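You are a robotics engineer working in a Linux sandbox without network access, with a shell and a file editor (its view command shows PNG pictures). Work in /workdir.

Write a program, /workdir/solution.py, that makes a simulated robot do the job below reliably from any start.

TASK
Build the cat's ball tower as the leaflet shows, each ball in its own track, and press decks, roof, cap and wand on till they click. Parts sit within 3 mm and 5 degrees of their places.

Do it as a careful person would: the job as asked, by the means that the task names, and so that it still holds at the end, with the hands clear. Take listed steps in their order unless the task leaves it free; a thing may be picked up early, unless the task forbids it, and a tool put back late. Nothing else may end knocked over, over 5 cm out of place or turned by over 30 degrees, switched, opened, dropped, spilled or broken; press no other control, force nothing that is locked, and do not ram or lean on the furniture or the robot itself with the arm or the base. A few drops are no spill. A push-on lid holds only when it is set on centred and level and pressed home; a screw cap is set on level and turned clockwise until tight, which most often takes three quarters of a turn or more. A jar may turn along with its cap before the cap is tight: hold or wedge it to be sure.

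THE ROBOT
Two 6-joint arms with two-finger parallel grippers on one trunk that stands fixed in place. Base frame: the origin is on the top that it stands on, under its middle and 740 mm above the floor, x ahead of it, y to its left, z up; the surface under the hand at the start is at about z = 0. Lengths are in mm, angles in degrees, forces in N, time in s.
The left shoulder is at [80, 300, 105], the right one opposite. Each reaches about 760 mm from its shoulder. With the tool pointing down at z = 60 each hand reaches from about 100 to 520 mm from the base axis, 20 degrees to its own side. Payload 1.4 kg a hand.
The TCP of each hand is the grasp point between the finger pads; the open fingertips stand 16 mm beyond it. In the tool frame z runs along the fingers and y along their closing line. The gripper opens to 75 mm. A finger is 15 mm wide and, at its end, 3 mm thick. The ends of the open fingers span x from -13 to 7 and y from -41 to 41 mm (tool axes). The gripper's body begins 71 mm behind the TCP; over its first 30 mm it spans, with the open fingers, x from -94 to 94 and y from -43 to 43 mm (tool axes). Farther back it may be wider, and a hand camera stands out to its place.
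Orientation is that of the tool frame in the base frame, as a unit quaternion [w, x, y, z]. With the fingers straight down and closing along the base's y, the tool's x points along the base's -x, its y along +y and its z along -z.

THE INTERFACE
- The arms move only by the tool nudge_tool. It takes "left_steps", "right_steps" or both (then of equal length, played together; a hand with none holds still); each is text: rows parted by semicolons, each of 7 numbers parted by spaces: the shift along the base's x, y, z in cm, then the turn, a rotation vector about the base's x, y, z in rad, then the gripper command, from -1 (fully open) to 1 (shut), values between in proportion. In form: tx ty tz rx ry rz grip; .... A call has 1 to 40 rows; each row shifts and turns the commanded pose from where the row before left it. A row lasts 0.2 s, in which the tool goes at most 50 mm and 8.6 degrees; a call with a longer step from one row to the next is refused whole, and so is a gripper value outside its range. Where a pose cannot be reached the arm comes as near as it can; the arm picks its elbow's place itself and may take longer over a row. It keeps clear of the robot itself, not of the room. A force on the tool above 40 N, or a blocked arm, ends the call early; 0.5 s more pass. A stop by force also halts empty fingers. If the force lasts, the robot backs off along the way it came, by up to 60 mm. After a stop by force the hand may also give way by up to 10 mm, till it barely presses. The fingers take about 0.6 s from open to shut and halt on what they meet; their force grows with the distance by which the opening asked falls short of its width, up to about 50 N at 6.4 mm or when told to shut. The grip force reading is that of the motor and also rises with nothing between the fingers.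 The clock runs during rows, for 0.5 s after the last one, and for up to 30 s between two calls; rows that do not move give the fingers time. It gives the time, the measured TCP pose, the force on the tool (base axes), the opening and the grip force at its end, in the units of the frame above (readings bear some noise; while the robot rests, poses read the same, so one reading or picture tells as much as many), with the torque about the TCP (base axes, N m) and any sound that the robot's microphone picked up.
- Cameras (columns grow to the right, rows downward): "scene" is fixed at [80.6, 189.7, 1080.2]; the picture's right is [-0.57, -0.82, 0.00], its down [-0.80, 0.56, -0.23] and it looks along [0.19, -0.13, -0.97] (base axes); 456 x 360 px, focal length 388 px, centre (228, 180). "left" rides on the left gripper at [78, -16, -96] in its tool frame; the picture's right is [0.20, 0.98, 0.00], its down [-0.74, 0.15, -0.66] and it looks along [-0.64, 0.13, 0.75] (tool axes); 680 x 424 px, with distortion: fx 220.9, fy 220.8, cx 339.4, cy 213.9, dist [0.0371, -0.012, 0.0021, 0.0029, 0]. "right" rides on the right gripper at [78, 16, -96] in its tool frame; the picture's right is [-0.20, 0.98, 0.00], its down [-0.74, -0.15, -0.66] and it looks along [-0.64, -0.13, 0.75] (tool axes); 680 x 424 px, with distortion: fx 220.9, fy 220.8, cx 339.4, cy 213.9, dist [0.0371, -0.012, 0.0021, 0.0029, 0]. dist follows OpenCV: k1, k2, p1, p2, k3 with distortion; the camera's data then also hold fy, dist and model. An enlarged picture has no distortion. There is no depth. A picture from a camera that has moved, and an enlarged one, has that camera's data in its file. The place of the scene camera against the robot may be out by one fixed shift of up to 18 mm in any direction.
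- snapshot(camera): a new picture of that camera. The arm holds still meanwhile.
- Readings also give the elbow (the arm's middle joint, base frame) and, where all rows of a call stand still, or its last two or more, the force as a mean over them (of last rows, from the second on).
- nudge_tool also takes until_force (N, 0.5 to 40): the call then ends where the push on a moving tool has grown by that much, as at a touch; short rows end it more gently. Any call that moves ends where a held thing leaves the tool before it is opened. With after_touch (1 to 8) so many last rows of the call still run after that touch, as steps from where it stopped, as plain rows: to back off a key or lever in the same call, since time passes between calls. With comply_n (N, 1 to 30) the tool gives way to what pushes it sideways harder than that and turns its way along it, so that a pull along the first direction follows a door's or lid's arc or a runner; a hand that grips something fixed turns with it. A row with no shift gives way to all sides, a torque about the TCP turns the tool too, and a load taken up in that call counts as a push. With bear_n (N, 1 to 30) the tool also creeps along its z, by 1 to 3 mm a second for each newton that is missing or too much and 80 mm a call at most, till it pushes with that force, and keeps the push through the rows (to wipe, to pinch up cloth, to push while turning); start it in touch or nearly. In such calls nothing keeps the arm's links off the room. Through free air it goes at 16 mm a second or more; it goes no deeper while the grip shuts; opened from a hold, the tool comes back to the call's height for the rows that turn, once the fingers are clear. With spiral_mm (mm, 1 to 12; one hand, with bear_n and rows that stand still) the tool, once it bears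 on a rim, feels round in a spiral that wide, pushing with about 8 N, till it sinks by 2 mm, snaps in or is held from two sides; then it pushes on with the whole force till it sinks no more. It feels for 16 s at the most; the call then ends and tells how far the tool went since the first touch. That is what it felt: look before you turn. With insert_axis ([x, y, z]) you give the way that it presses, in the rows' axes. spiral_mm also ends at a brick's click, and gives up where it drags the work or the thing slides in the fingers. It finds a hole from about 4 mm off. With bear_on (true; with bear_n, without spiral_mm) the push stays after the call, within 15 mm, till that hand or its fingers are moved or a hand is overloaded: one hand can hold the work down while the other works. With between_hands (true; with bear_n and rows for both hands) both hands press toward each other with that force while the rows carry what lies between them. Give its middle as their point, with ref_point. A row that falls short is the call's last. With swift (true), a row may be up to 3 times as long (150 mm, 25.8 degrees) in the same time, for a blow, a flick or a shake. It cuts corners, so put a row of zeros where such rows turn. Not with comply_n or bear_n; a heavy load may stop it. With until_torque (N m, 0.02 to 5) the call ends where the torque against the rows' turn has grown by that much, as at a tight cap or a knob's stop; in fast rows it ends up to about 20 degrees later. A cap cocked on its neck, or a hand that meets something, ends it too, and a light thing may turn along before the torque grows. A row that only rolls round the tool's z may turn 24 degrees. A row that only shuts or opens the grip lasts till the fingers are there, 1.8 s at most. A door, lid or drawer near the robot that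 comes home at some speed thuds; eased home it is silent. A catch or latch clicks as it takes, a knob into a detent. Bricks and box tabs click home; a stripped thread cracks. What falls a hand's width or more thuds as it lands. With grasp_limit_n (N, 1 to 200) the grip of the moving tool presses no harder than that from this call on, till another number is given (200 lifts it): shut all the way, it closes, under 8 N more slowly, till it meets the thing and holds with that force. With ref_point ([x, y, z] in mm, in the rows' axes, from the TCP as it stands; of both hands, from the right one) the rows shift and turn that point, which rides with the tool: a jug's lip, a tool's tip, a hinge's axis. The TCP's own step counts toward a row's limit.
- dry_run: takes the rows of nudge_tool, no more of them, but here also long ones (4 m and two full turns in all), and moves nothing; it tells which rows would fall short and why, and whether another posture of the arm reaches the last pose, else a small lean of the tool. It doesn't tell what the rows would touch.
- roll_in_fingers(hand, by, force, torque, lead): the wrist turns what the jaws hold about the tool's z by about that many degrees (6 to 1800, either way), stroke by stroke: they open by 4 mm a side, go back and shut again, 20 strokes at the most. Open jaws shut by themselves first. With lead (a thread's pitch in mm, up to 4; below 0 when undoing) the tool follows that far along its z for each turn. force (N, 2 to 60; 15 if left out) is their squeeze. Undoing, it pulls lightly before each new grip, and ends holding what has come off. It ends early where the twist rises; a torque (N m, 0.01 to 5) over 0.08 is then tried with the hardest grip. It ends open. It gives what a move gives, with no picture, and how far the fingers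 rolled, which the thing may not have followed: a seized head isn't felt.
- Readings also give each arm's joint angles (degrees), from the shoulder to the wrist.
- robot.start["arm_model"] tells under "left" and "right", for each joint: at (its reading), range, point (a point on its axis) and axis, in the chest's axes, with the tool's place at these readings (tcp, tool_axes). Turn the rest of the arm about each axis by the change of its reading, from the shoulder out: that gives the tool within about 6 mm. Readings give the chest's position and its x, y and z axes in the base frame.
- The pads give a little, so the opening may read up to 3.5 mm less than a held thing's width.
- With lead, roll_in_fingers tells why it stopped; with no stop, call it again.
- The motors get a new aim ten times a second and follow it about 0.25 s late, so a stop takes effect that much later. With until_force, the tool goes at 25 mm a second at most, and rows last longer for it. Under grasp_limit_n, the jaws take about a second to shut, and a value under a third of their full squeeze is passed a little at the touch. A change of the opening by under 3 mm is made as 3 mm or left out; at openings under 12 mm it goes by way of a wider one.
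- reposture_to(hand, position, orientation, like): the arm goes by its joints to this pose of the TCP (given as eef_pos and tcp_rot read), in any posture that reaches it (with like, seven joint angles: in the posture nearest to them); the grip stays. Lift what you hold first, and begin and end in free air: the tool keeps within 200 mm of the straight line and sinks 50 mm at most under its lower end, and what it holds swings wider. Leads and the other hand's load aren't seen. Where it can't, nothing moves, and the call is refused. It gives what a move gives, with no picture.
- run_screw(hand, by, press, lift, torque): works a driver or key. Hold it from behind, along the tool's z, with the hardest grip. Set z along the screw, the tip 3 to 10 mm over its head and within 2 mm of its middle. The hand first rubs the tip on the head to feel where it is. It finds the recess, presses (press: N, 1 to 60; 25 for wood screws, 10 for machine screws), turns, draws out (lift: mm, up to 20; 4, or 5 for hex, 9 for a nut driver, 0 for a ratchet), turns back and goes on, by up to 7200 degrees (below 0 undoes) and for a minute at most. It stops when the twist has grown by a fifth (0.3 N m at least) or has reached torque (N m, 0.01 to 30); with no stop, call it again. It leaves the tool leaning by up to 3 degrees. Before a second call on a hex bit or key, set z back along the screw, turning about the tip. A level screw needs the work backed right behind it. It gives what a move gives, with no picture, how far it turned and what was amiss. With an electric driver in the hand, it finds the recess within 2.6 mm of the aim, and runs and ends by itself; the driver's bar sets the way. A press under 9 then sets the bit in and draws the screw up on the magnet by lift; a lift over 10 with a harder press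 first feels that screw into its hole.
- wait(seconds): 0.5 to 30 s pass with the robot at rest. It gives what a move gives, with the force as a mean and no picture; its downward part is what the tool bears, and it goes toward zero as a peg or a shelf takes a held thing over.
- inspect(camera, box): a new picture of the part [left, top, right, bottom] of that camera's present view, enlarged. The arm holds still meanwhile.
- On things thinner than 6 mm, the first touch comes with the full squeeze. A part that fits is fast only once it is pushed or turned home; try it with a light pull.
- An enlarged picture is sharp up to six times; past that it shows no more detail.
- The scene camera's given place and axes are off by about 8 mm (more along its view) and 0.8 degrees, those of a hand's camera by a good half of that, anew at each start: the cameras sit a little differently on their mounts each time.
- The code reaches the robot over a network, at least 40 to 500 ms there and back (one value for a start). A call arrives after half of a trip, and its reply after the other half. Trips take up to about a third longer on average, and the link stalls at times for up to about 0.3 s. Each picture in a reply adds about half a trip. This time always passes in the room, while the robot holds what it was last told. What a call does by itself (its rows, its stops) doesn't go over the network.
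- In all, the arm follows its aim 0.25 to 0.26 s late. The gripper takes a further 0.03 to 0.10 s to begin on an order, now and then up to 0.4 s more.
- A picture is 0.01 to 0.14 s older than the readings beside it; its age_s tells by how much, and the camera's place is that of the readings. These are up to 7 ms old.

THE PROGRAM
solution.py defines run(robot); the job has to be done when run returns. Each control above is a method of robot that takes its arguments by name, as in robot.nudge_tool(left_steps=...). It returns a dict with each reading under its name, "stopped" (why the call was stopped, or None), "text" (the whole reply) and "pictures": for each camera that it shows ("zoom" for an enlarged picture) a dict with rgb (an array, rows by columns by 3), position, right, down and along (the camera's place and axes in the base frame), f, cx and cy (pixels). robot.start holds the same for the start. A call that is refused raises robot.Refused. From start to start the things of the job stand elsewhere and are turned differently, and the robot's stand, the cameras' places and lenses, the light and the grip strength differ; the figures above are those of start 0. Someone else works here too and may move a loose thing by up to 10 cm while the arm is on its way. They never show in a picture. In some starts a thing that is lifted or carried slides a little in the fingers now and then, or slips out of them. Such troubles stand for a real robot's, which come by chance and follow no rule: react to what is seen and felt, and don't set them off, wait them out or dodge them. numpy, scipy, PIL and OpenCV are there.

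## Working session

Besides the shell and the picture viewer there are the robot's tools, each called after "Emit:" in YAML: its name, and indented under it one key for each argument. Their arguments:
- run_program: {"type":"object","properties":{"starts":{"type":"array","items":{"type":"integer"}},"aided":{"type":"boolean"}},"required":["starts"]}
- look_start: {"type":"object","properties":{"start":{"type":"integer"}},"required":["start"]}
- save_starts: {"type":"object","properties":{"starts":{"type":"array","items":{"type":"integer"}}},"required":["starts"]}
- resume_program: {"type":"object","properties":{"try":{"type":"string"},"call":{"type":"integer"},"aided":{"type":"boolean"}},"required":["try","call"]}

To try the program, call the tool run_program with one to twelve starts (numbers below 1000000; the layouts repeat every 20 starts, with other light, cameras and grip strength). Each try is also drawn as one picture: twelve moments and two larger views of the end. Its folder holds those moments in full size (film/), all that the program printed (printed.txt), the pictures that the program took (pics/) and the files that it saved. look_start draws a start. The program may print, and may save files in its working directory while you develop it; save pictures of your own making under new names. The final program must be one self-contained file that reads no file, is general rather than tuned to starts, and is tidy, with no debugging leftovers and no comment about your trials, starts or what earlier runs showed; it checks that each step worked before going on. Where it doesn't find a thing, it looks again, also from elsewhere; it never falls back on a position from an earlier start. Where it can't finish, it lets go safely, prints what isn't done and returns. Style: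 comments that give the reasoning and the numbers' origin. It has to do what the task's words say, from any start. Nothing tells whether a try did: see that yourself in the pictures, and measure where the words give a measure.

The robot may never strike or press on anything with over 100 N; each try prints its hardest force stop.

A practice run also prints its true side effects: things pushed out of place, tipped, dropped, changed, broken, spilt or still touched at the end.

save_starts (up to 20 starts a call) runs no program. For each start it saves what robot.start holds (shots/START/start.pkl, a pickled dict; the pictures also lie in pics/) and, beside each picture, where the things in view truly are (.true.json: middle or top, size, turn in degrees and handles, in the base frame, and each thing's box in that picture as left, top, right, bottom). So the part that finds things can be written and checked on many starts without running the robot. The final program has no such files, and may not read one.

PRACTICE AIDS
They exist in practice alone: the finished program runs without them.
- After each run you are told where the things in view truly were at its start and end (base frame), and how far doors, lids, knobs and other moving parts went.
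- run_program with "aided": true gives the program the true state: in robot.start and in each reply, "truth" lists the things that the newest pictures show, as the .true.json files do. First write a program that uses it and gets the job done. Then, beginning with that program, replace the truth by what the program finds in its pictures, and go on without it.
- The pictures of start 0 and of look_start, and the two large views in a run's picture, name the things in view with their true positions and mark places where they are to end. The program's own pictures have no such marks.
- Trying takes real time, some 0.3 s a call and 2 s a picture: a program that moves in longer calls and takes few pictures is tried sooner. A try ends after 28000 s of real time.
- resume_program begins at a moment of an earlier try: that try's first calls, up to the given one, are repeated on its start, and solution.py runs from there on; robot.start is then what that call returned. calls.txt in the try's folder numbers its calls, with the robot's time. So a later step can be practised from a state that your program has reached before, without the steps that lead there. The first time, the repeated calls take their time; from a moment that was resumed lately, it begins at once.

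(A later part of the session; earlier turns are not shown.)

View /workdir/runs/012_start1/film.png

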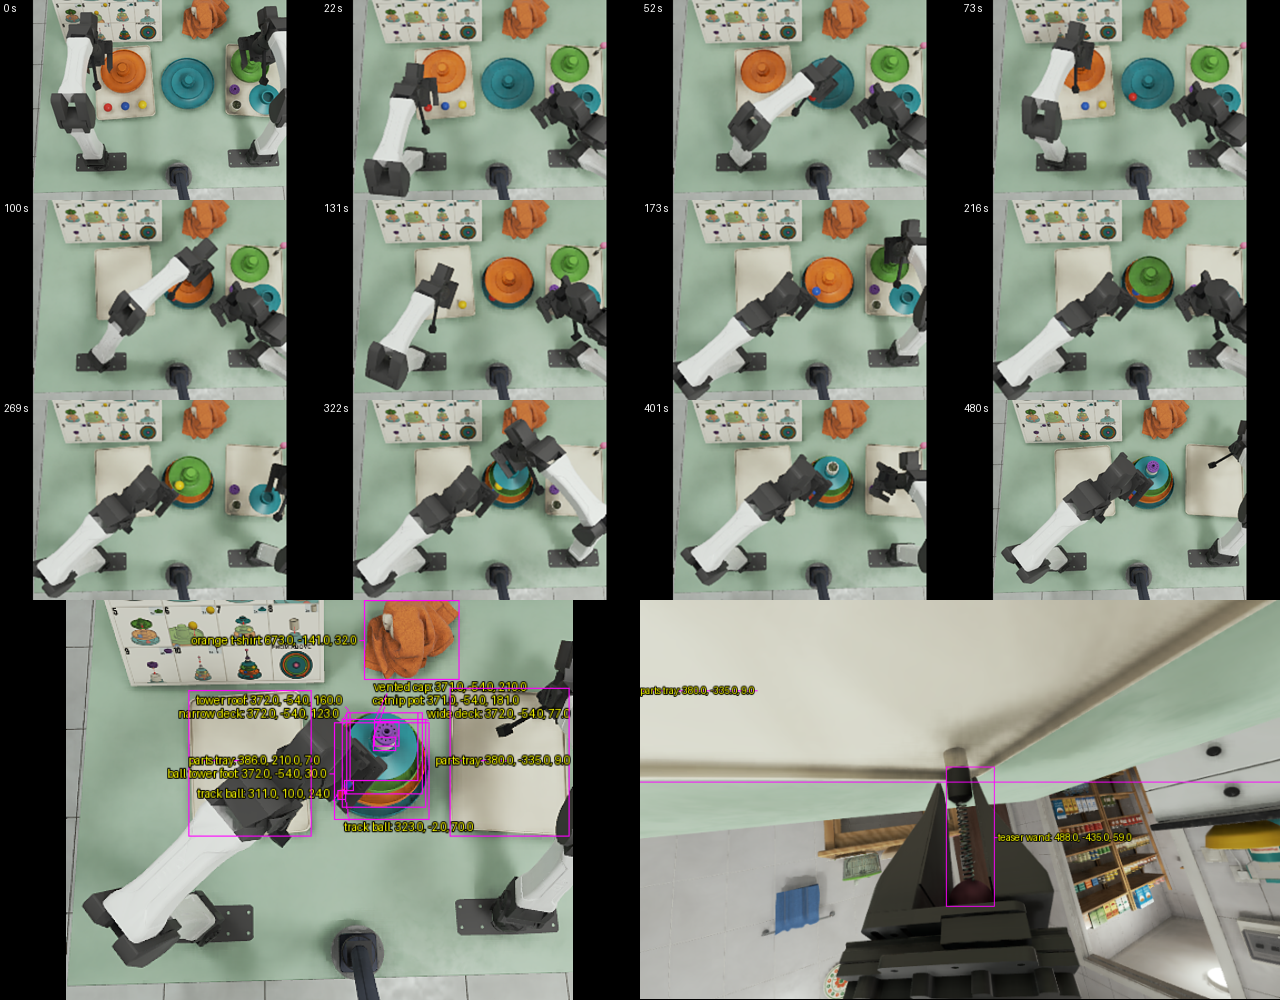

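```bash
cd /workdir && grep -v '^     \.' runs/012_start1/log.txt | grep -v '^gauge wide\|^gauge narrow\|^gauge roof' | sed 's/TRUE \[372.0, -54.0\] 0.0 tilt 0//; s/\[\[.*\]\]//; s/   sight/ s/' | cut -c1-170 | awk 'NR>66' | grep -v ' ball'; tail -8 runs/012_start1/log.txt | cut -c1-200
```

```text
grasp narrow deck tilt 19 offset 0 room 50.99 0
see right narrow deck [ 449.6 -318.5    3.5] [-1.1  0.8 -0.5] 0.21 0.85 TRUE [447.0, -321.0] 4.0 tilt 0 [v58]
see right narrow deck [ 449.4 -319.9    4. ] [-0.2 -1.1  0. ] 0.11 0.87 TRUE [447.0, -321.0] 4.0 tilt 0 [v59]
load narrow deck [-0.6  0.6 -0.3] [-0.2 -0.2  0.1] pad [-0.8  0.5  7.8] 0.81 TRUE [445.0, -320.0] 38.0 tilt 1 [v60]
load narrow deck [ 0.1 -0.  -0. ] [-0.   0.1  0. ] pad [-0.7  0.5  7.8] 0.82 TRUE [373.0, -44.0] 134.0 tilt 1 [v61]
 s left narrow deck [ 2.9  7.4 41.5] [-1.  -0.2] 0.77 0.73 surprise [ 4.4  9.  -2. ] TRUE [373.0, -44.0] 134.0 tilt 1  [v62]
 s left narrow deck [-4.3 -1.4 26.9] [-0.3  0.3] 0.76 0.75 surprise [-0.4  0.4  0. ] TRUE [367.0, -55.0] 119.0 tilt 1  [v63]
 s left narrow deck [-0.4 -0.9 17.7] [-0.3 -0.2] 0.74 0.74 surprise [ 0.5 -0.1 -0. ] TRUE [370.0, -54.0] 110.0 tilt 0  [v64]
 s left narrow deck [ 0.2 -0.7  7.7] [-1.1  0.7] 0.72 0.79 surprise [ 0.3 -0.1 -0. ] TRUE [372.0, -54.0] 98.0 tilt 1  [v65]
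 s left narrow deck [ 1.1 -0.7  2.9] [-0.4 -0.5] 0.72 0.79 surprise [-0.2  0.1 -0.2] TRUE [372.0, -54.0] 95.0 tilt 0  [v66]
 s left narrow deck [ 1.5 -1.3  2.5] [-0.6 -0.5] 0.74 0.79 surprise [0.3 0.9 0.5] TRUE [372.0, -54.0] 95.0 tilt 0  [v67]
 s left narrow deck [ 1.5 -1.3  2.4] [-0.6 -0.5] 0.71 0.8 surprise [0.2 0.6 0.8] TRUE [372.0, -54.0] 95.0 tilt 0  [v68]
 s left narrow deck [ 1.1 -1.3  1.4] [-0.7 -0.6] 0.71 0.79 surprise [0.4 0.8 0.7] TRUE [372.0, -54.0] 94.0 tilt 0  [v69]
 s left narrow deck [ 0.9 -1.   1.6] [-0.6 -0.5] 0.7 0.81 surprise [2.3 2.  5.9] TRUE [372.0, -54.0] 94.0 tilt 0  [v70]
 s left narrow deck [ 1.  -1.1  1.5] [-0.6 -0.6] 0.8 0.79 surprise [ 1.1 -1.   1.6] TRUE [372.0, -54.0] 94.0 tilt 0  [v71]
tower right [-1.6 -8.6 -1.4] 2.28 0.79  [v72]
tower left [-6.  17.5  3.5] 0.45 0.73  [v77]
tower left [-0.2 -0.3  0.3] 0.13 0.72  [v79]
ball at [-0.4 -0.3  1.5]
===== roof right 27
tower left [ 2.2 -0.6 -3.9] 0.34 0.76  [v82]
see right roof [ 298.  -371.7    6.7] [ 3.9 -0.7  2.7] 2.15 0.84 TRUE [296.0, -370.0] 4.0 tilt 0 [v83]
grasp roof tilt 27 offset 0 room 43.22 18
see right roof [ 299.9 -367.3    2. ] [ 0.5  0.5 -2. ] 0.36 0.89 TRUE [296.0, -370.0] 4.0 tilt 0 [v84]
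see right roof [ 299.5 -368.1    4.2] [-0.1 -0.2  0.2] 0.08 0.95 TRUE [296.0, -370.0] 4.0 tilt 0 [v85]
load roof [0.2 0.6 0. ] [ 0.   0.1 -0. ] pad [1.  0.6 8.5] 0.91 TRUE [295.0, -369.0] 47.0 tilt 0 [v86]
load roof [-0.  -0.   0.1] [-0.  0.  0.] pad [1.  0.6 8.5] 0.88 TRUE [373.0, -45.0] 184.0 tilt 1 [v87]
 s left roof [ 1.8  8.5 46. ] [-0.7 -0.5] 0.8 0.75 surprise [ 5.5  9.1 -1.3] TRUE [373.0, -45.0] 184.0 tilt 1  [v88]
 s left roof [-6.4 -2.3 27.7] [-0.3 -0.1] 0.77 0.76 surprise [ 0.1  0.2 -0.2] TRUE [366.0, -57.0] 166.0 tilt 0  [v89]
 s left roof [-3.6 -2.6 26.4] [-0.2  0.2] 0.75 0.76 surprise [-0.3  0.2 -0.2] TRUE [369.0, -57.0] 164.0 tilt 1  [v90]
 s left roof [-1.7 -1.  18.3] [0.2 0.1] 0.78 0.77 surprise [ 0.2 -0.1  0.4] TRUE [371.0, -56.0] 156.0 tilt 1  [v91]
 s left roof [-0.7 -0.1 10.8] [-0.5  0.8] 0.75 0.78 surprise [-0.   0.2 -0.3] TRUE [372.0, -55.0] 147.0 tilt 1  [v92]
 s left roof [-0.3  0.7  3.7] [ 0.1 -0.3] 0.79 0.8 surprise [0.3 0.1 0.1] TRUE [372.0, -54.0] 141.0 tilt 1  [v93]
 s left roof [-0.4  0.6  3.4] [ 0.  -0.3] 0.79 0.79 surprise [-0.   0.8  0.9] TRUE [372.0, -54.0] 141.0 tilt 0  [v94]
 s left roof [-0.3  0.4  3.1] [-0.2 -0.4] 0.78 0.79 surprise [0.  1.6 0.8] TRUE [372.0, -54.0] 141.0 tilt 0  [v95]
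 s left roof [-0.7  0.6  2.2] [-0.3 -0.6] 0.79 0.78 surprise [1.9 2.9 3.6] TRUE [372.0, -54.0] 140.0 tilt 0  [v96]
 s left roof [-0.9  0.7  2.3] [-0.3 -0.6] 0.78 0.79 surprise [-0.1  1.   4. ] TRUE [372.0, -54.0] 140.0 tilt 0  [v97]
 s left roof [-0.9  0.8  2.4] [-0.3 -0.6] 0.9 0.78 surprise [-0.8  0.9  2.4] TRUE [372.0, -54.0] 140.0 tilt 0  [v98]
===== catnip pot right 35
tower left [-1.6  0.6  1.7] 0.47 0.76  [v99]
see right catnip pot [ 267.5 -241.8    5.1] [-8.  -4.5  1.1] 0.64 0.88 TRUE [266.0, -239.0] 4.0 tilt 0 [v100]
grasp catnip pot tilt 35 offset -30 room 19.05 130
see right catnip pot [ 272.5 -246.6    2.6] [ 5.1 -4.8 -1.4] 1.45 0.83 TRUE [266.0, -239.0] 4.0 tilt 0 [v101]
see right catnip pot [ 271.2 -245.4    4. ] [-1.4  1.2 -0. ] 2.19 0.73 TRUE [266.0, -239.0] 4.0 tilt 0 [v102]
see right catnip pot [ 271.1 -245.1    4. ] [-0.1  0.3 -0. ] 1.92 0.76 TRUE [266.0, -239.0] 4.0 tilt 0 [v103]
load catnip pot [-2.1  0.4  0.6] [-0.  -1.3  0. ] pad [-0.6  0.3  8.4] 0.97 TRUE [266.0, -239.0] 50.0 tilt 2 [v104]
load catnip pot [ 0.4 -0.1 -0.4] [ 0.1  0.1 -0. ] pad [-0.3  0.3  8. ] 0.89 TRUE [374.0, -47.0] 214.0 tilt 2 [v105]
tower right [-5.1 -5.8  2.2] 1.06 0.84  [v106]
 s right catnip pot [ 4.4  7.  57.1] [-2.   0.2] 0.92 0.86 surprise [-0.3 -0.1 -0.3] TRUE [374.0, -47.0] 214.0 tilt 2  [v107]
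 s left catnip pot [ 4.5  7.2 57.9] [-2.4  0.7] 0.0 0.82 surprise [0. 0. 0.] TRUE [374.0, -47.0] 214.0 tilt 2  [v108]
gauge catnip pot [ 4.4  7.  57.1] [-2.   0.2]
 s right catnip pot [-5.7 -3.6 37.9] [-0.1 -0.2] 0.98 0.9 surprise [0.1 0.1 0. ] TRUE [365.0, -59.0] 195.0 tilt 1  [v109]
 s left catnip pot [-5.7 -3.5 38.1] [-0.2 -0.1] 0.0 0.82 surprise [0. 0. 0.] TRUE [365.0, -59.0] 195.0 tilt 1  [v110]
gauge catnip pot [-5.7 -3.6 37.9] [-0.1 -0.2]
 s right catnip pot [-4.3 -2.3 37.4] [-0.1 -0.1] 0.97 0.9 surprise [ 0. -0. -0.] TRUE [366.0, -58.0] 195.0 tilt 1  [v111]
 s left catnip pot [-4.3 -2.4 37.5] [-0.1 -0. ] 0.0 0.81 surprise [0. 0. 0.] TRUE [366.0, -58.0] 195.0 tilt 1  [v112]
gauge catnip pot [-4.3 -2.3 37.4] [-0.1 -0.1]
 s right catnip pot [-1.3 -1.3 28.8] [ 0.1 -0.2] 0.99 0.87 surprise [0.  0.1 0. ] TRUE [369.0, -57.0] 186.0 tilt 1  [v113]
 s left catnip pot [-1.3 -1.2 28.9] [ 0.1 -0.2] 0.0 0.83 surprise [0. 0. 0.] TRUE [369.0, -57.0] 186.0 tilt 1  [v114]
gauge catnip pot [-1.3 -1.3 28.8] [ 0.1 -0.2]
 s right catnip pot [ 0.1 -0.1 18.7] [-1.   1.4] 0.94 0.9 surprise [-1.3 -0.8  0.3] TRUE [372.0, -54.0] 176.0 tilt 0  [v115]
 s left catnip pot [-0.1 -0.  18.9] [-0.9  1.3] 0.0 0.84 surprise [0. 0. 0.] TRUE [372.0, -54.0] 175.0 tilt 0  [v116]
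gauge catnip pot [ 0.1 -0.1 18.7] [-1.   1.4]
 s right catnip pot [-11.2  -4.3   3.1] [-0.5  2.3] 0.75 0.89 surprise [-11.1  -4.    2.6] TRUE [371.0, -55.0] 157.0 tilt 1  [v117]
 s left catnip pot [-11.2  -4.1   3.3] [-0.6  2.5] 0.0 0.82 surprise [0. 0. 0.] TRUE [371.0, -55.0] 157.0 tilt 1  [v118]
gauge catnip pot [-11.2  -4.3   3.1] [-0.5  2.3]
 s right catnip pot [-11.6  -3.9   3.2] [-0.   2.5] 0.73 0.91 surprise [-0.4  0.3  0.1] TRUE [371.0, -55.0] 157.0 tilt 1  [v119]
 s left catnip pot [-11.5  -4.    3.2] [-0.1  2.4] 0.0 0.81 surprise [0. 0. 0.] TRUE [371.0, -55.0] 157.0 tilt 1  [v120]
gauge catnip pot [-11.6  -3.9   3.2] [-0.   2.5]
 s left catnip pot [ 1.1 -1.6 -0.1] [-0.1 -0.4] 0.71 0.82 surprise [ 0.9 -1.3 -0. ] TRUE [372.0, -55.0] 157.0 tilt 0  [v121]
===== cap right 35
tower left [ 3.6  9.5 -0.6] 0.08 0.86  [v122]
see right cap [ 339.1 -249.5    3.7] [ 6.8  5.6 -0.3] 0.98 0.87 TRUE [338.0, -246.0] 4.0 tilt 0 [v123]
grasp cap tilt 35 offset 60 room 14.29 97
see right cap [ 331.8 -243.1    3.8] [-7.2  6.4 -0.2] 3.47 0.89 TRUE [338.0, -246.0] 4.0 tilt 0 [v124]
see right cap [ 332.4 -243.8    3. ] [ 0.6 -0.7 -1. ] 3.48 0.87 TRUE [338.0, -246.0] 4.0 tilt 0 [v125]
load cap [ 0.7  1.4 -0.8] [-2.3 -1.5  1.6] pad [2.2 0.5 6.7] 0.77 TRUE [334.0, -245.0] 48.0 tilt 0 [v126]
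load cap [-0.1  0.   0.2] [-0.  0.  0.] pad [2.  0.5 6.9] 0.79 TRUE [372.0, -47.0] 239.0 tilt 0 [v127]
tower right [ -2.3 -10.2   1. ] 0.1 0.91  [v128]
 s right cap [ 0.4  7.8 41.1] [-0.4 -0.1] 0.81 0.93 surprise [ 0.6  0.1 -0.3] TRUE [372.0, -47.0] 239.0 tilt 0  [v129]
 s left cap [ 1.7  6.1 40.9] [-0.6 -1. ] 0.56 0.9 surprise [ 3.  -1.2 -1.8] TRUE [372.0, -47.0] 239.0 tilt 0  [v130]
gauge cap [ 0.2  7.5 41.3] [-0.3 -0.5]
 s right cap [-5.3 -5.7 21.5] [-0.2 -0.2] 0.84 0.89 surprise [ 0.7  0.4 -0.2] TRUE [366.0, -60.0] 220.0 tilt 0  [v131]
 s left cap [-3.1 -9.1 20.9] [-0.6 -1.1] 0.57 0.89 surprise [ 2.3 -3.5 -0.7] TRUE [366.0, -60.0] 220.0 tilt 0  [v132]
gauge cap [-5.7 -6.3 21.9] [-0.1 -0.5]
 s right cap [-4.  -3.3 21.4] [-0.1  0.4] 0.85 0.91 surprise [-0.6 -0.4  0.3] TRUE [368.0, -58.0] 219.0 tilt 1  [v133]
 s left cap [-4.4 -3.  21.6] [0.4 0.3] 0.57 0.88 surprise [-0.3  0.5  0.1] TRUE [368.0, -58.0] 219.0 tilt 1  [v134]
gauge cap [-4.  -3.3 21.4] [0.1 0.1]
 s right cap [-0.3  0.4 11.9] [-0.3  0.2] 0.87 0.92 surprise [ 0.2  0.  -0. ] TRUE [371.0, -54.0] 210.0 tilt 1  [v135]
 s left cap [ 0.8 -1.3 11.9] [-0.6 -0.3] 0.59 0.89 surprise [ 1.1 -1.6 -0.1] TRUE [371.0, -54.0] 210.0 tilt 1  [v136]
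gauge cap [-0.6  0.  12.3] [-0.2  0.1]
 s right cap [-1.3 -0.8 11.4] [ 0.4 -0. ] 0.84 0.88 surprise [ 0.5  0.5 -0.3] TRUE [370.0, -56.0] 210.0 tilt 1  [v137]
 s left cap [-0.8 -2.6 11.5] [-0.  -0.6] 0.59 0.89 surprise [ 0.6 -1.7  0.1] TRUE [370.0, -56.0] 209.0 tilt 1  [v138]
gauge cap [-2.  -1.4 11.9] [ 0.4 -0.2]
 s right cap [-0.8 -0.3  2.1] [-1.   1.8] 0.76 0.89 surprise [-1.6 -1.   0.6] TRUE [372.0, -54.0] 199.0 tilt 2  [v139]
 s left cap [ 3.8 -3.9  0.6] [8.6 7.1] 0.41 0.85 surprise [ 4.6 -3.3 -1.4] TRUE [372.0, -54.0] 199.0 tilt 2  [v140]
gauge cap [ 0.  -0.4  2.1] [ 1.2 -0.3]
 s right cap [0.5 0.4 1.9] [-0.2  0.8] 0.78 0.85 surprise [-0. -0. -0.] TRUE [373.0, -53.0] 199.0 tilt 1  [v141]
 s left cap [ 6.8 -5.2  0.1] [6.7 6. ] 0.4 0.84 surprise [ 6.5 -5.4 -1.8] TRUE [373.0, -53.0] 199.0 tilt 1  [v142]
gauge cap [1.2 0.1 2.3] [1.1 0.1]
 s right cap [0.3 0.5 1.5] [-0.2  0.7] 0.79 0.88 surprise [ 0.1  0.2 -0.1] TRUE [373.0, -54.0] 199.0 tilt 1  [v143]
 s left cap [ 5.4 -4.2  0.2] [8.1 6.2] 0.42 0.83 surprise [ 5.4 -4.7 -1.5] TRUE [373.0, -54.0] 199.0 tilt 1  [v144]
gauge cap [0.8 0.1 2. ] [ 1.5 -0.5]
 s right cap [0.4 0.5 1.3] [-0.2  0.7] 0.79 0.88 surprise [ 0.1  0.  -0. ] TRUE [373.0, -53.0] 199.0 tilt 1  [v145]
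 s left cap [ 7.3 -5.9 -0.7] [6.5 5.8] 0.43 0.84 surprise [ 6.8 -6.1 -1.9] TRUE [373.0, -53.0] 199.0 tilt 1  [v146]
gauge cap [ 1.  -0.   1.8] [ 1. -0.]
 s right cap [0.3 0.4 0.4] [-0.2  0.3] 0.76 0.92 surprise [0.3 0.2 0.1] TRUE [373.0, -54.0] 198.0 tilt 0  [v147]
 s left cap [ 8.2 -7.1 -1.8] [7.  5.7] 0.41 0.85 surprise [ 8.4 -7.9 -2.7] TRUE [373.0, -54.0] 198.0 tilt 0  [v148]
gauge cap [ 0.9 -0.3  1.1] [ 1.2 -0.5]
 s right cap [0.1 0.1 0.5] [-0.5  0.4] 0.79 0.91 surprise [-0.1 -0.2  0.1] TRUE [372.0, -54.0] 198.0 tilt 0  [v149]
 s left cap [ 8.2 -7.1 -1.7] [6.6 5.9] 0.41 0.84 surprise [ 8.  -7.  -2.1] TRUE [372.0, -54.0] 198.0 tilt 0  [v150]
gauge cap [ 1.  -0.4  1.1] [ 0.8 -0.2]
 s left cap [-1.2  0.7  0.9] [-0.1 -0.4] 0.77 0.89 surprise [-1.2  0.6  1. ] TRUE [371.0, -54.0] 198.0 tilt 0  [v151]
===== wand right 40
tower left [ 5.2 11.  -0.6] 0.42 0.84  [v152]
see right wand [ 495.2 -432.4    1.1] [11.  18.4 -3.9] 1.59 0.84 TRUE [491.0, -433.0] 5.0 tilt 0 [v153]
grasp wand tilt 40 offset -40 room 12.31 122
see right wand [ 494.  -437.8    5.3] [-1.3 -5.3  0.3] 2.4 0.82 TRUE [491.0, -433.0] 5.0 tilt 0 [v154]
see right wand [ 495.1 -434.5    5.1] [1.1 3.2 0.1] 2.82 0.86 TRUE [491.0, -433.0] 5.0 tilt 0 [v155]
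grasp wand tilt 40 offset -40 room 12.31 122
     . 471.1 r 17 [ 493.2 -427.6  138.6] e [-0.2  0.4 -5.9] [0.8 0.9 0.5] F [ 3.4 -0.6  2.1] w 74.5 
see right wand [ 494.  -437.8    5.3] [-1.3 -5.3  0.3] 2.4 0.82 TRUE [491.0, -433.0] 5.0 tilt 0 [v154]
     . 474.4 r 13 [ 492.1 -432.5   74.9] e [0.  0.8 0.5] [ 0.6 -0.3 -0. ] F [ 0.2 -0.5  0.4] w 74.5 
see right wand [ 495.1 -434.5    5.1] [1.1 3.2 0.1] 2.82 0.86 TRUE [491.0, -433.0] 5.0 tilt 0 [v155]
     . 475.8 r 2 [ 492.  -432.6   74.8] e [-0.1  0.7  0.5] [ 0.5 -0.3  0.1] F [-0.5  0.4  0.3] w 39.4 
     . 478.6 r 11 [ 492.  -431.    36.5] e [-0.4 -0.1  0.7] [ 0.6 -0.3 -0.2] F [ 0.2 -0.1  0.8] w 39.4 
     . 479.8 r 2 [ 492.  -431.1   36.5] e [-0.4 -0.2  0.7] [ 0.6 -0.3 -0.2] F [-1.3  0.   0.3] w 20.8 
```

```bash
cd /workdir && ls dev dev/src runs && wc -l dev/src/*.py && cat dev/build.py
```

```text
dev:
base0.py
build.py
exp1.py
exp2.py
exp3.py
exp4.py
kin.py
lib.py
mont.py
old_3_arm.py
plot_id.py
pose_ball tower foot.pkl
pose_catnip pot.pkl
pose_narrow deck.pkl
pose_tower roof.pkl
pose_vented cap.pkl
pose_wide deck.pkl
press_ws.py
shape1.py
shape2.py
shape3.py
src
stiff.py
test_spot.py
tips.py
vis.py
wb.py

dev/src:
0_head.py
1_parts.py
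2_vision.py
3_arm.py
4_job.py
9_dbg.py

runs:
002_start1
003_start7
004_start5
005_start7
006_start1
007_start1
008_start1
008_start2
009_start1
009_start2
009_start3
010_start1
011_start1
012_start1
   66 dev/src/0_head.py
  121 dev/src/1_parts.py
  297 dev/src/2_vision.py
  306 dev/src/3_arm.py
  400 dev/src/4_job.py
   42 dev/src/9_dbg.py
 1232 total
import sys,glob,re
mode=sys.argv[1] if len(sys.argv)>1 else 'dev'
files=sorted(glob.glob('/workdir/dev/src/[0-8]*.py'))
text='\n\n'.join(open(f).read().rstrip('\n')+'\n' for f in files)
if mode=='final': text=''.join(l for l in text.splitlines(True) if not l.rstrip().endswith('#DBG'))
else:
    text+='\n\n'+open('/workdir/dev/src/9_dbg.py').read()
    if mode!='dev': text+='\n\n'+open(mode).read()
open('/workdir/solution.py','w').write(text); compile(text,'solution.py','exec')
```

```bash
cd /workdir && cat dev/src/0_head.py dev/src/1_parts.py
```

```text
"""Builds the cat's ball tower in the order of its leaflet.

The arms are soft and their readings lie up to 16 mm and 6 degrees from the truth, so every
grasp and every fit is steered by pictures. All parts are solids of revolution: a model of
their edges, fitted to one picture, gives place and axis. While one hand carries a part, the
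other hand's camera watches part and tower from the side and measures the one against the other.

Lengths are in mm, forces in N, angles in degrees unless they are rotation vectors (rad).
"""
import cv2
import numpy as np
from scipy.spatial.transform import Rotation

UP = np.array([0.0, 0.0, 1.0])
ZERO = np.zeros(3)


class Trouble(Exception):
    """A step did not work; it may be tried again."""


# ---------------------------------------------------------------- geometry

def unit(v):
    return v / np.linalg.norm(v, axis=-1, keepdims=True)


def length(v):
    return float(np.linalg.norm(v))


def turn(rotvec):
    return Rotation.from_rotvec(rotvec).as_matrix()


def rotvec(matrix):
    return Rotation.from_matrix(matrix).as_rotvec()


def swing(a, b):
    """Rotation vector of the shortest turn from direction a to direction b."""
    c = np.cross(a, b)
    s = length(c)
    return c * (np.arctan2(s, a @ b) / s) if s > 1e-9 else ZERO


def frame(axis):
    """Axes of a round thing whose own z points along axis."""
    return turn(swing(UP, axis))


def slant(axis, other=UP):
    return np.degrees(length(swing(other, axis)))


def at_height(p, z):
    return np.array([p[0], p[1], z], float)


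def heading(azimuth):
    return np.array([np.cos(np.radians(azimuth)), np.sin(np.radians(azimuth)), 0.0])


def stance(azimuth, tilt):
    """Tool axes with a level closing line and fingers tilted from straight down toward azimuth."""
    return Rotation.from_euler('ZY', [azimuth, -tilt], degrees=True).as_matrix() @ np.diag([-1.0, 1, -1])
# ---------------------------------------------------------------- the parts

class Solid:
    """A solid of revolution about z, from the corners (r, z) of one or more cross-sections."""
    CELL = 0.25

    def __init__(self, sections, ball=None):
        self.sections = [np.array(s, float) for s in sections]
        self.ball = ball                                  # (radius, height of its middle)
        self.radius, self.height = np.vstack(self.sections).max(0) if sections else (0, 0)
        grid = np.zeros((int(self.height / self.CELL) + 9, int(self.radius / self.CELL) + 5), np.uint8)
        for corners in self.sections:
            cv2.fillPoly(grid, [np.round(corners / self.CELL + [0, 4]).astype(np.int32)], 1)
        # Shaved by one cell, so that a face does not hide its own edge.
        self.grid = cv2.erode(grid, np.ones((3, 3), np.uint8))

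    def hides(self, points, eye):
        """Which points does it hide from the eye? Both are given in its own frame."""
        steps = np.arange(1.0, 260, 1.5)                  # finer than the 3 mm walls
        q = points[:, None] + steps[:, None] * unit(eye - points)[:, None]
        row = np.clip(q[..., 2] / self.CELL + 4.5, 0, self.grid.shape[0] - 1).astype(int)
        col = np.minimum(np.hypot(q[..., 0], q[..., 1]) / self.CELL + 0.5, self.grid.shape[1] - 1)
        return self.grid[row, col.astype(int)].any(1)

    def edges(self, eye, spacing):
        """Points and tangents on its creases and side outlines, in its own frame."""
        points, tangents = [], []
        bearing, away = np.arctan2(eye[1], eye[0]), np.hypot(eye[0], eye[1])
        for corners in self.sections:
            for (r, z), (r2, z2) in zip(corners, np.roll(corners, -1, 0)):
                if r > 1:
                    count = int(np.clip(2 * np.pi * r / spacing, 16, 120))
                    t = bearing + np.linspace(0, 2 * np.pi, count, endpoint=False)
                    points.append(np.c_[r * np.cos(t), r * np.sin(t), np.full(count, z)])
                    tangents.append(np.c_[-np.sin(t), np.cos(t), np.zeros(count)])
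                if 1 < r == r2 < away and z2 - z > 3:
                    zs = np.linspace(z + 1, z2 - 1, int(np.clip((z2 - z) / spacing, 2, 30)))
                    for t in bearing + np.array([-1, 1]) * np.arccos(r / away):
                        points.append(np.outer(zs, UP) + [r * np.cos(t), r * np.sin(t), 0])
                        tangents.append(np.tile(UP, (len(zs), 1)))
        if self.ball:
            r, z = self.ball
            sight = z * UP - eye
            a = unit(np.cross(UP, sight))
            b = np.cross(unit(sight), a)
            k = min(r / length(sight), 0.9)
            t = np.linspace(0, 2 * np.pi, 60, endpoint=False)[:, None]
            points.append(z * UP - k * k * sight + r * np.sqrt(1 - k * k) * (np.cos(t) * a + np.sin(t) * b))
            tangents.append(np.cos(t) * b - np.sin(t) * a)
        return np.vstack(points), np.vstack(tangents)


def sphere(r, z):
    return [(r * np.cos(t), z + r * np.sin(t)) for t in np.linspace(-np.pi / 2, np.pi / 2, 13)]


class Part:
    """What is known of a part beforehand. Heights count from its underside (a ball's middle).

    section, ball  its edges, measured in close-ups and scaled by its overall size
    hull           convex pieces of rings (r, z) that hold it
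    patch          the pieces that show in its colour
    rest, seat     its height on the tray, and in the finished tower
    lead           how far it overlaps the part below when seated
    hold, width    where the fingers take it, and how wide it is there
    tilt           the least tilt of the hand for that grasp
    squeeze        the limit of the grip force
    """

    def __init__(self, name, colour, section, hull, rest, seat, lead=0, hold=0, width=0, tilt=15,
                 squeeze=200, patch=None, ball=None, clicks=True):
        self.name, self.colour, self.hull, self.patch = name, colour, hull, patch or hull
        self.solid = Solid([section] if section else [], ball)
        self.rest, self.seat, self.lead, self.clicks = rest, seat, lead, clicks
        self.hold, self.width, self.tilt, self.squeeze = hold, width, tilt, squeeze
        self.radius, self.top = np.vstack(hull).max(0)
        self.bottom = np.vstack(hull)[:, 1].min()
        self.is_ball = not section
        self.is_wide = self.radius > 50
        self.proof = 0.45


def deck(name, colour, radius, **more):
    """Foot and decks: a rim, the 39 mm track, a plateau, the hub and its peg."""
    inner = radius - 41.8
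    section = [(0, 0), (radius, 0), (radius, 16.8), (radius - 3, 16.8), (radius - 3, 5.7), (inner, 5.7), (inner, 11.8),
               (inner - 2, 13.8), (26, 13.8), (26, 45), (16.8, 45), (16.8, 56), (14.8, 58), (0, 58)]
    hull = [[(radius, 0), (radius, 16.8)], [(26, 0), (26, 45)], [(16.8, 45), (16.8, 56), (14.8, 58)]]
    return Part(name, colour, section, hull, lead=13, hold=31, width=52, **more)


def ball(colour, carrier):
    part = Part(colour + ' ball', colour, None, [sphere(17.5, 0)], rest=21.5, seat=carrier.seat + 5.7 + 17.5,
                hold=2, width=35, squeeze=20, ball=(17.5, 0), clicks=False)
    part.track = carrier.radius - 22.4                    # radius of the middle of its track
    return part


FOOT = deck('foot', 'teal', 110.5, rest=2, seat=2)        # it stands on 2 mm pads
WIDE = deck('wide deck', 'orange', 95.5, rest=4, seat=47)
NARROW = deck('narrow deck', 'green', 80.5, rest=4, seat=92)
ROOF = Part('roof', 'teal',
            [(0, 0), (65, 0), (65, 4), (26, 16), (26, 39), (25, 40), (21.5, 40), (20.5, 39), (20.5, 17), (0, 17)],
            [[(65, 0), (65, 4), (26, 16)], [(26, 16), (26, 39), (25, 40)]],
            rest=4, seat=137, lead=13, hold=30, width=52)
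# The white pot has no colour of its own against the tray: it is known by its dark mouth.
POT = Part('catnip pot', 'dark', [(0, 0), (20.2, 0), (20.2, 48), (17.5, 48), (17.5, 34), (0, 34)],
           [[(20.2, 0), (20.2, 48)]], patch=[[(17.5, 48)]],
           rest=4, seat=154, lead=23, hold=38, width=40.4, squeeze=25, clicks=False)
CAP = Part('cap', 'purple',
           [(0, 0), (17, 0), (17, 7), (21, 7), (21, 16), (20, 17), (8, 17), (8, 23), (5.1, 23), (5.1, 8), (0, 8)],
           [[(17, 0), (17, 7)], [(21, 7), (21, 16), (20, 17)], [(8, 17), (8, 23)]],
           rest=4, seat=195, lead=7, hold=18, width=42)
# Tilted by less than 38 degrees, the fingers would close on the wand's ball.
WAND = Part('wand', 'pink',
            [(0, 0), (4.8, 0), (4.8, 12), (8, 12), (8, 30), (3.3, 34), (3.3, 81), (0, 81)],
            [[(4.8, 0), (4.8, 12)], [(8, 12), (8, 30), (3.3, 34)], [(3.3, 34), (3.3, 81)], sphere(14, 94)],
            patch=[sphere(14, 94)], ball=(14, 94), rest=5, seat=206, lead=12, hold=25, width=16, tilt=40)

# The leaflet's steps 2 to 10; step 1 is the foot, which stands ready.
STEPS = [ball('red', FOOT), WIDE, ball('blue', WIDE), NARROW, ball('yellow', NARROW), ROOF, POT, CAP, WAND]
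```

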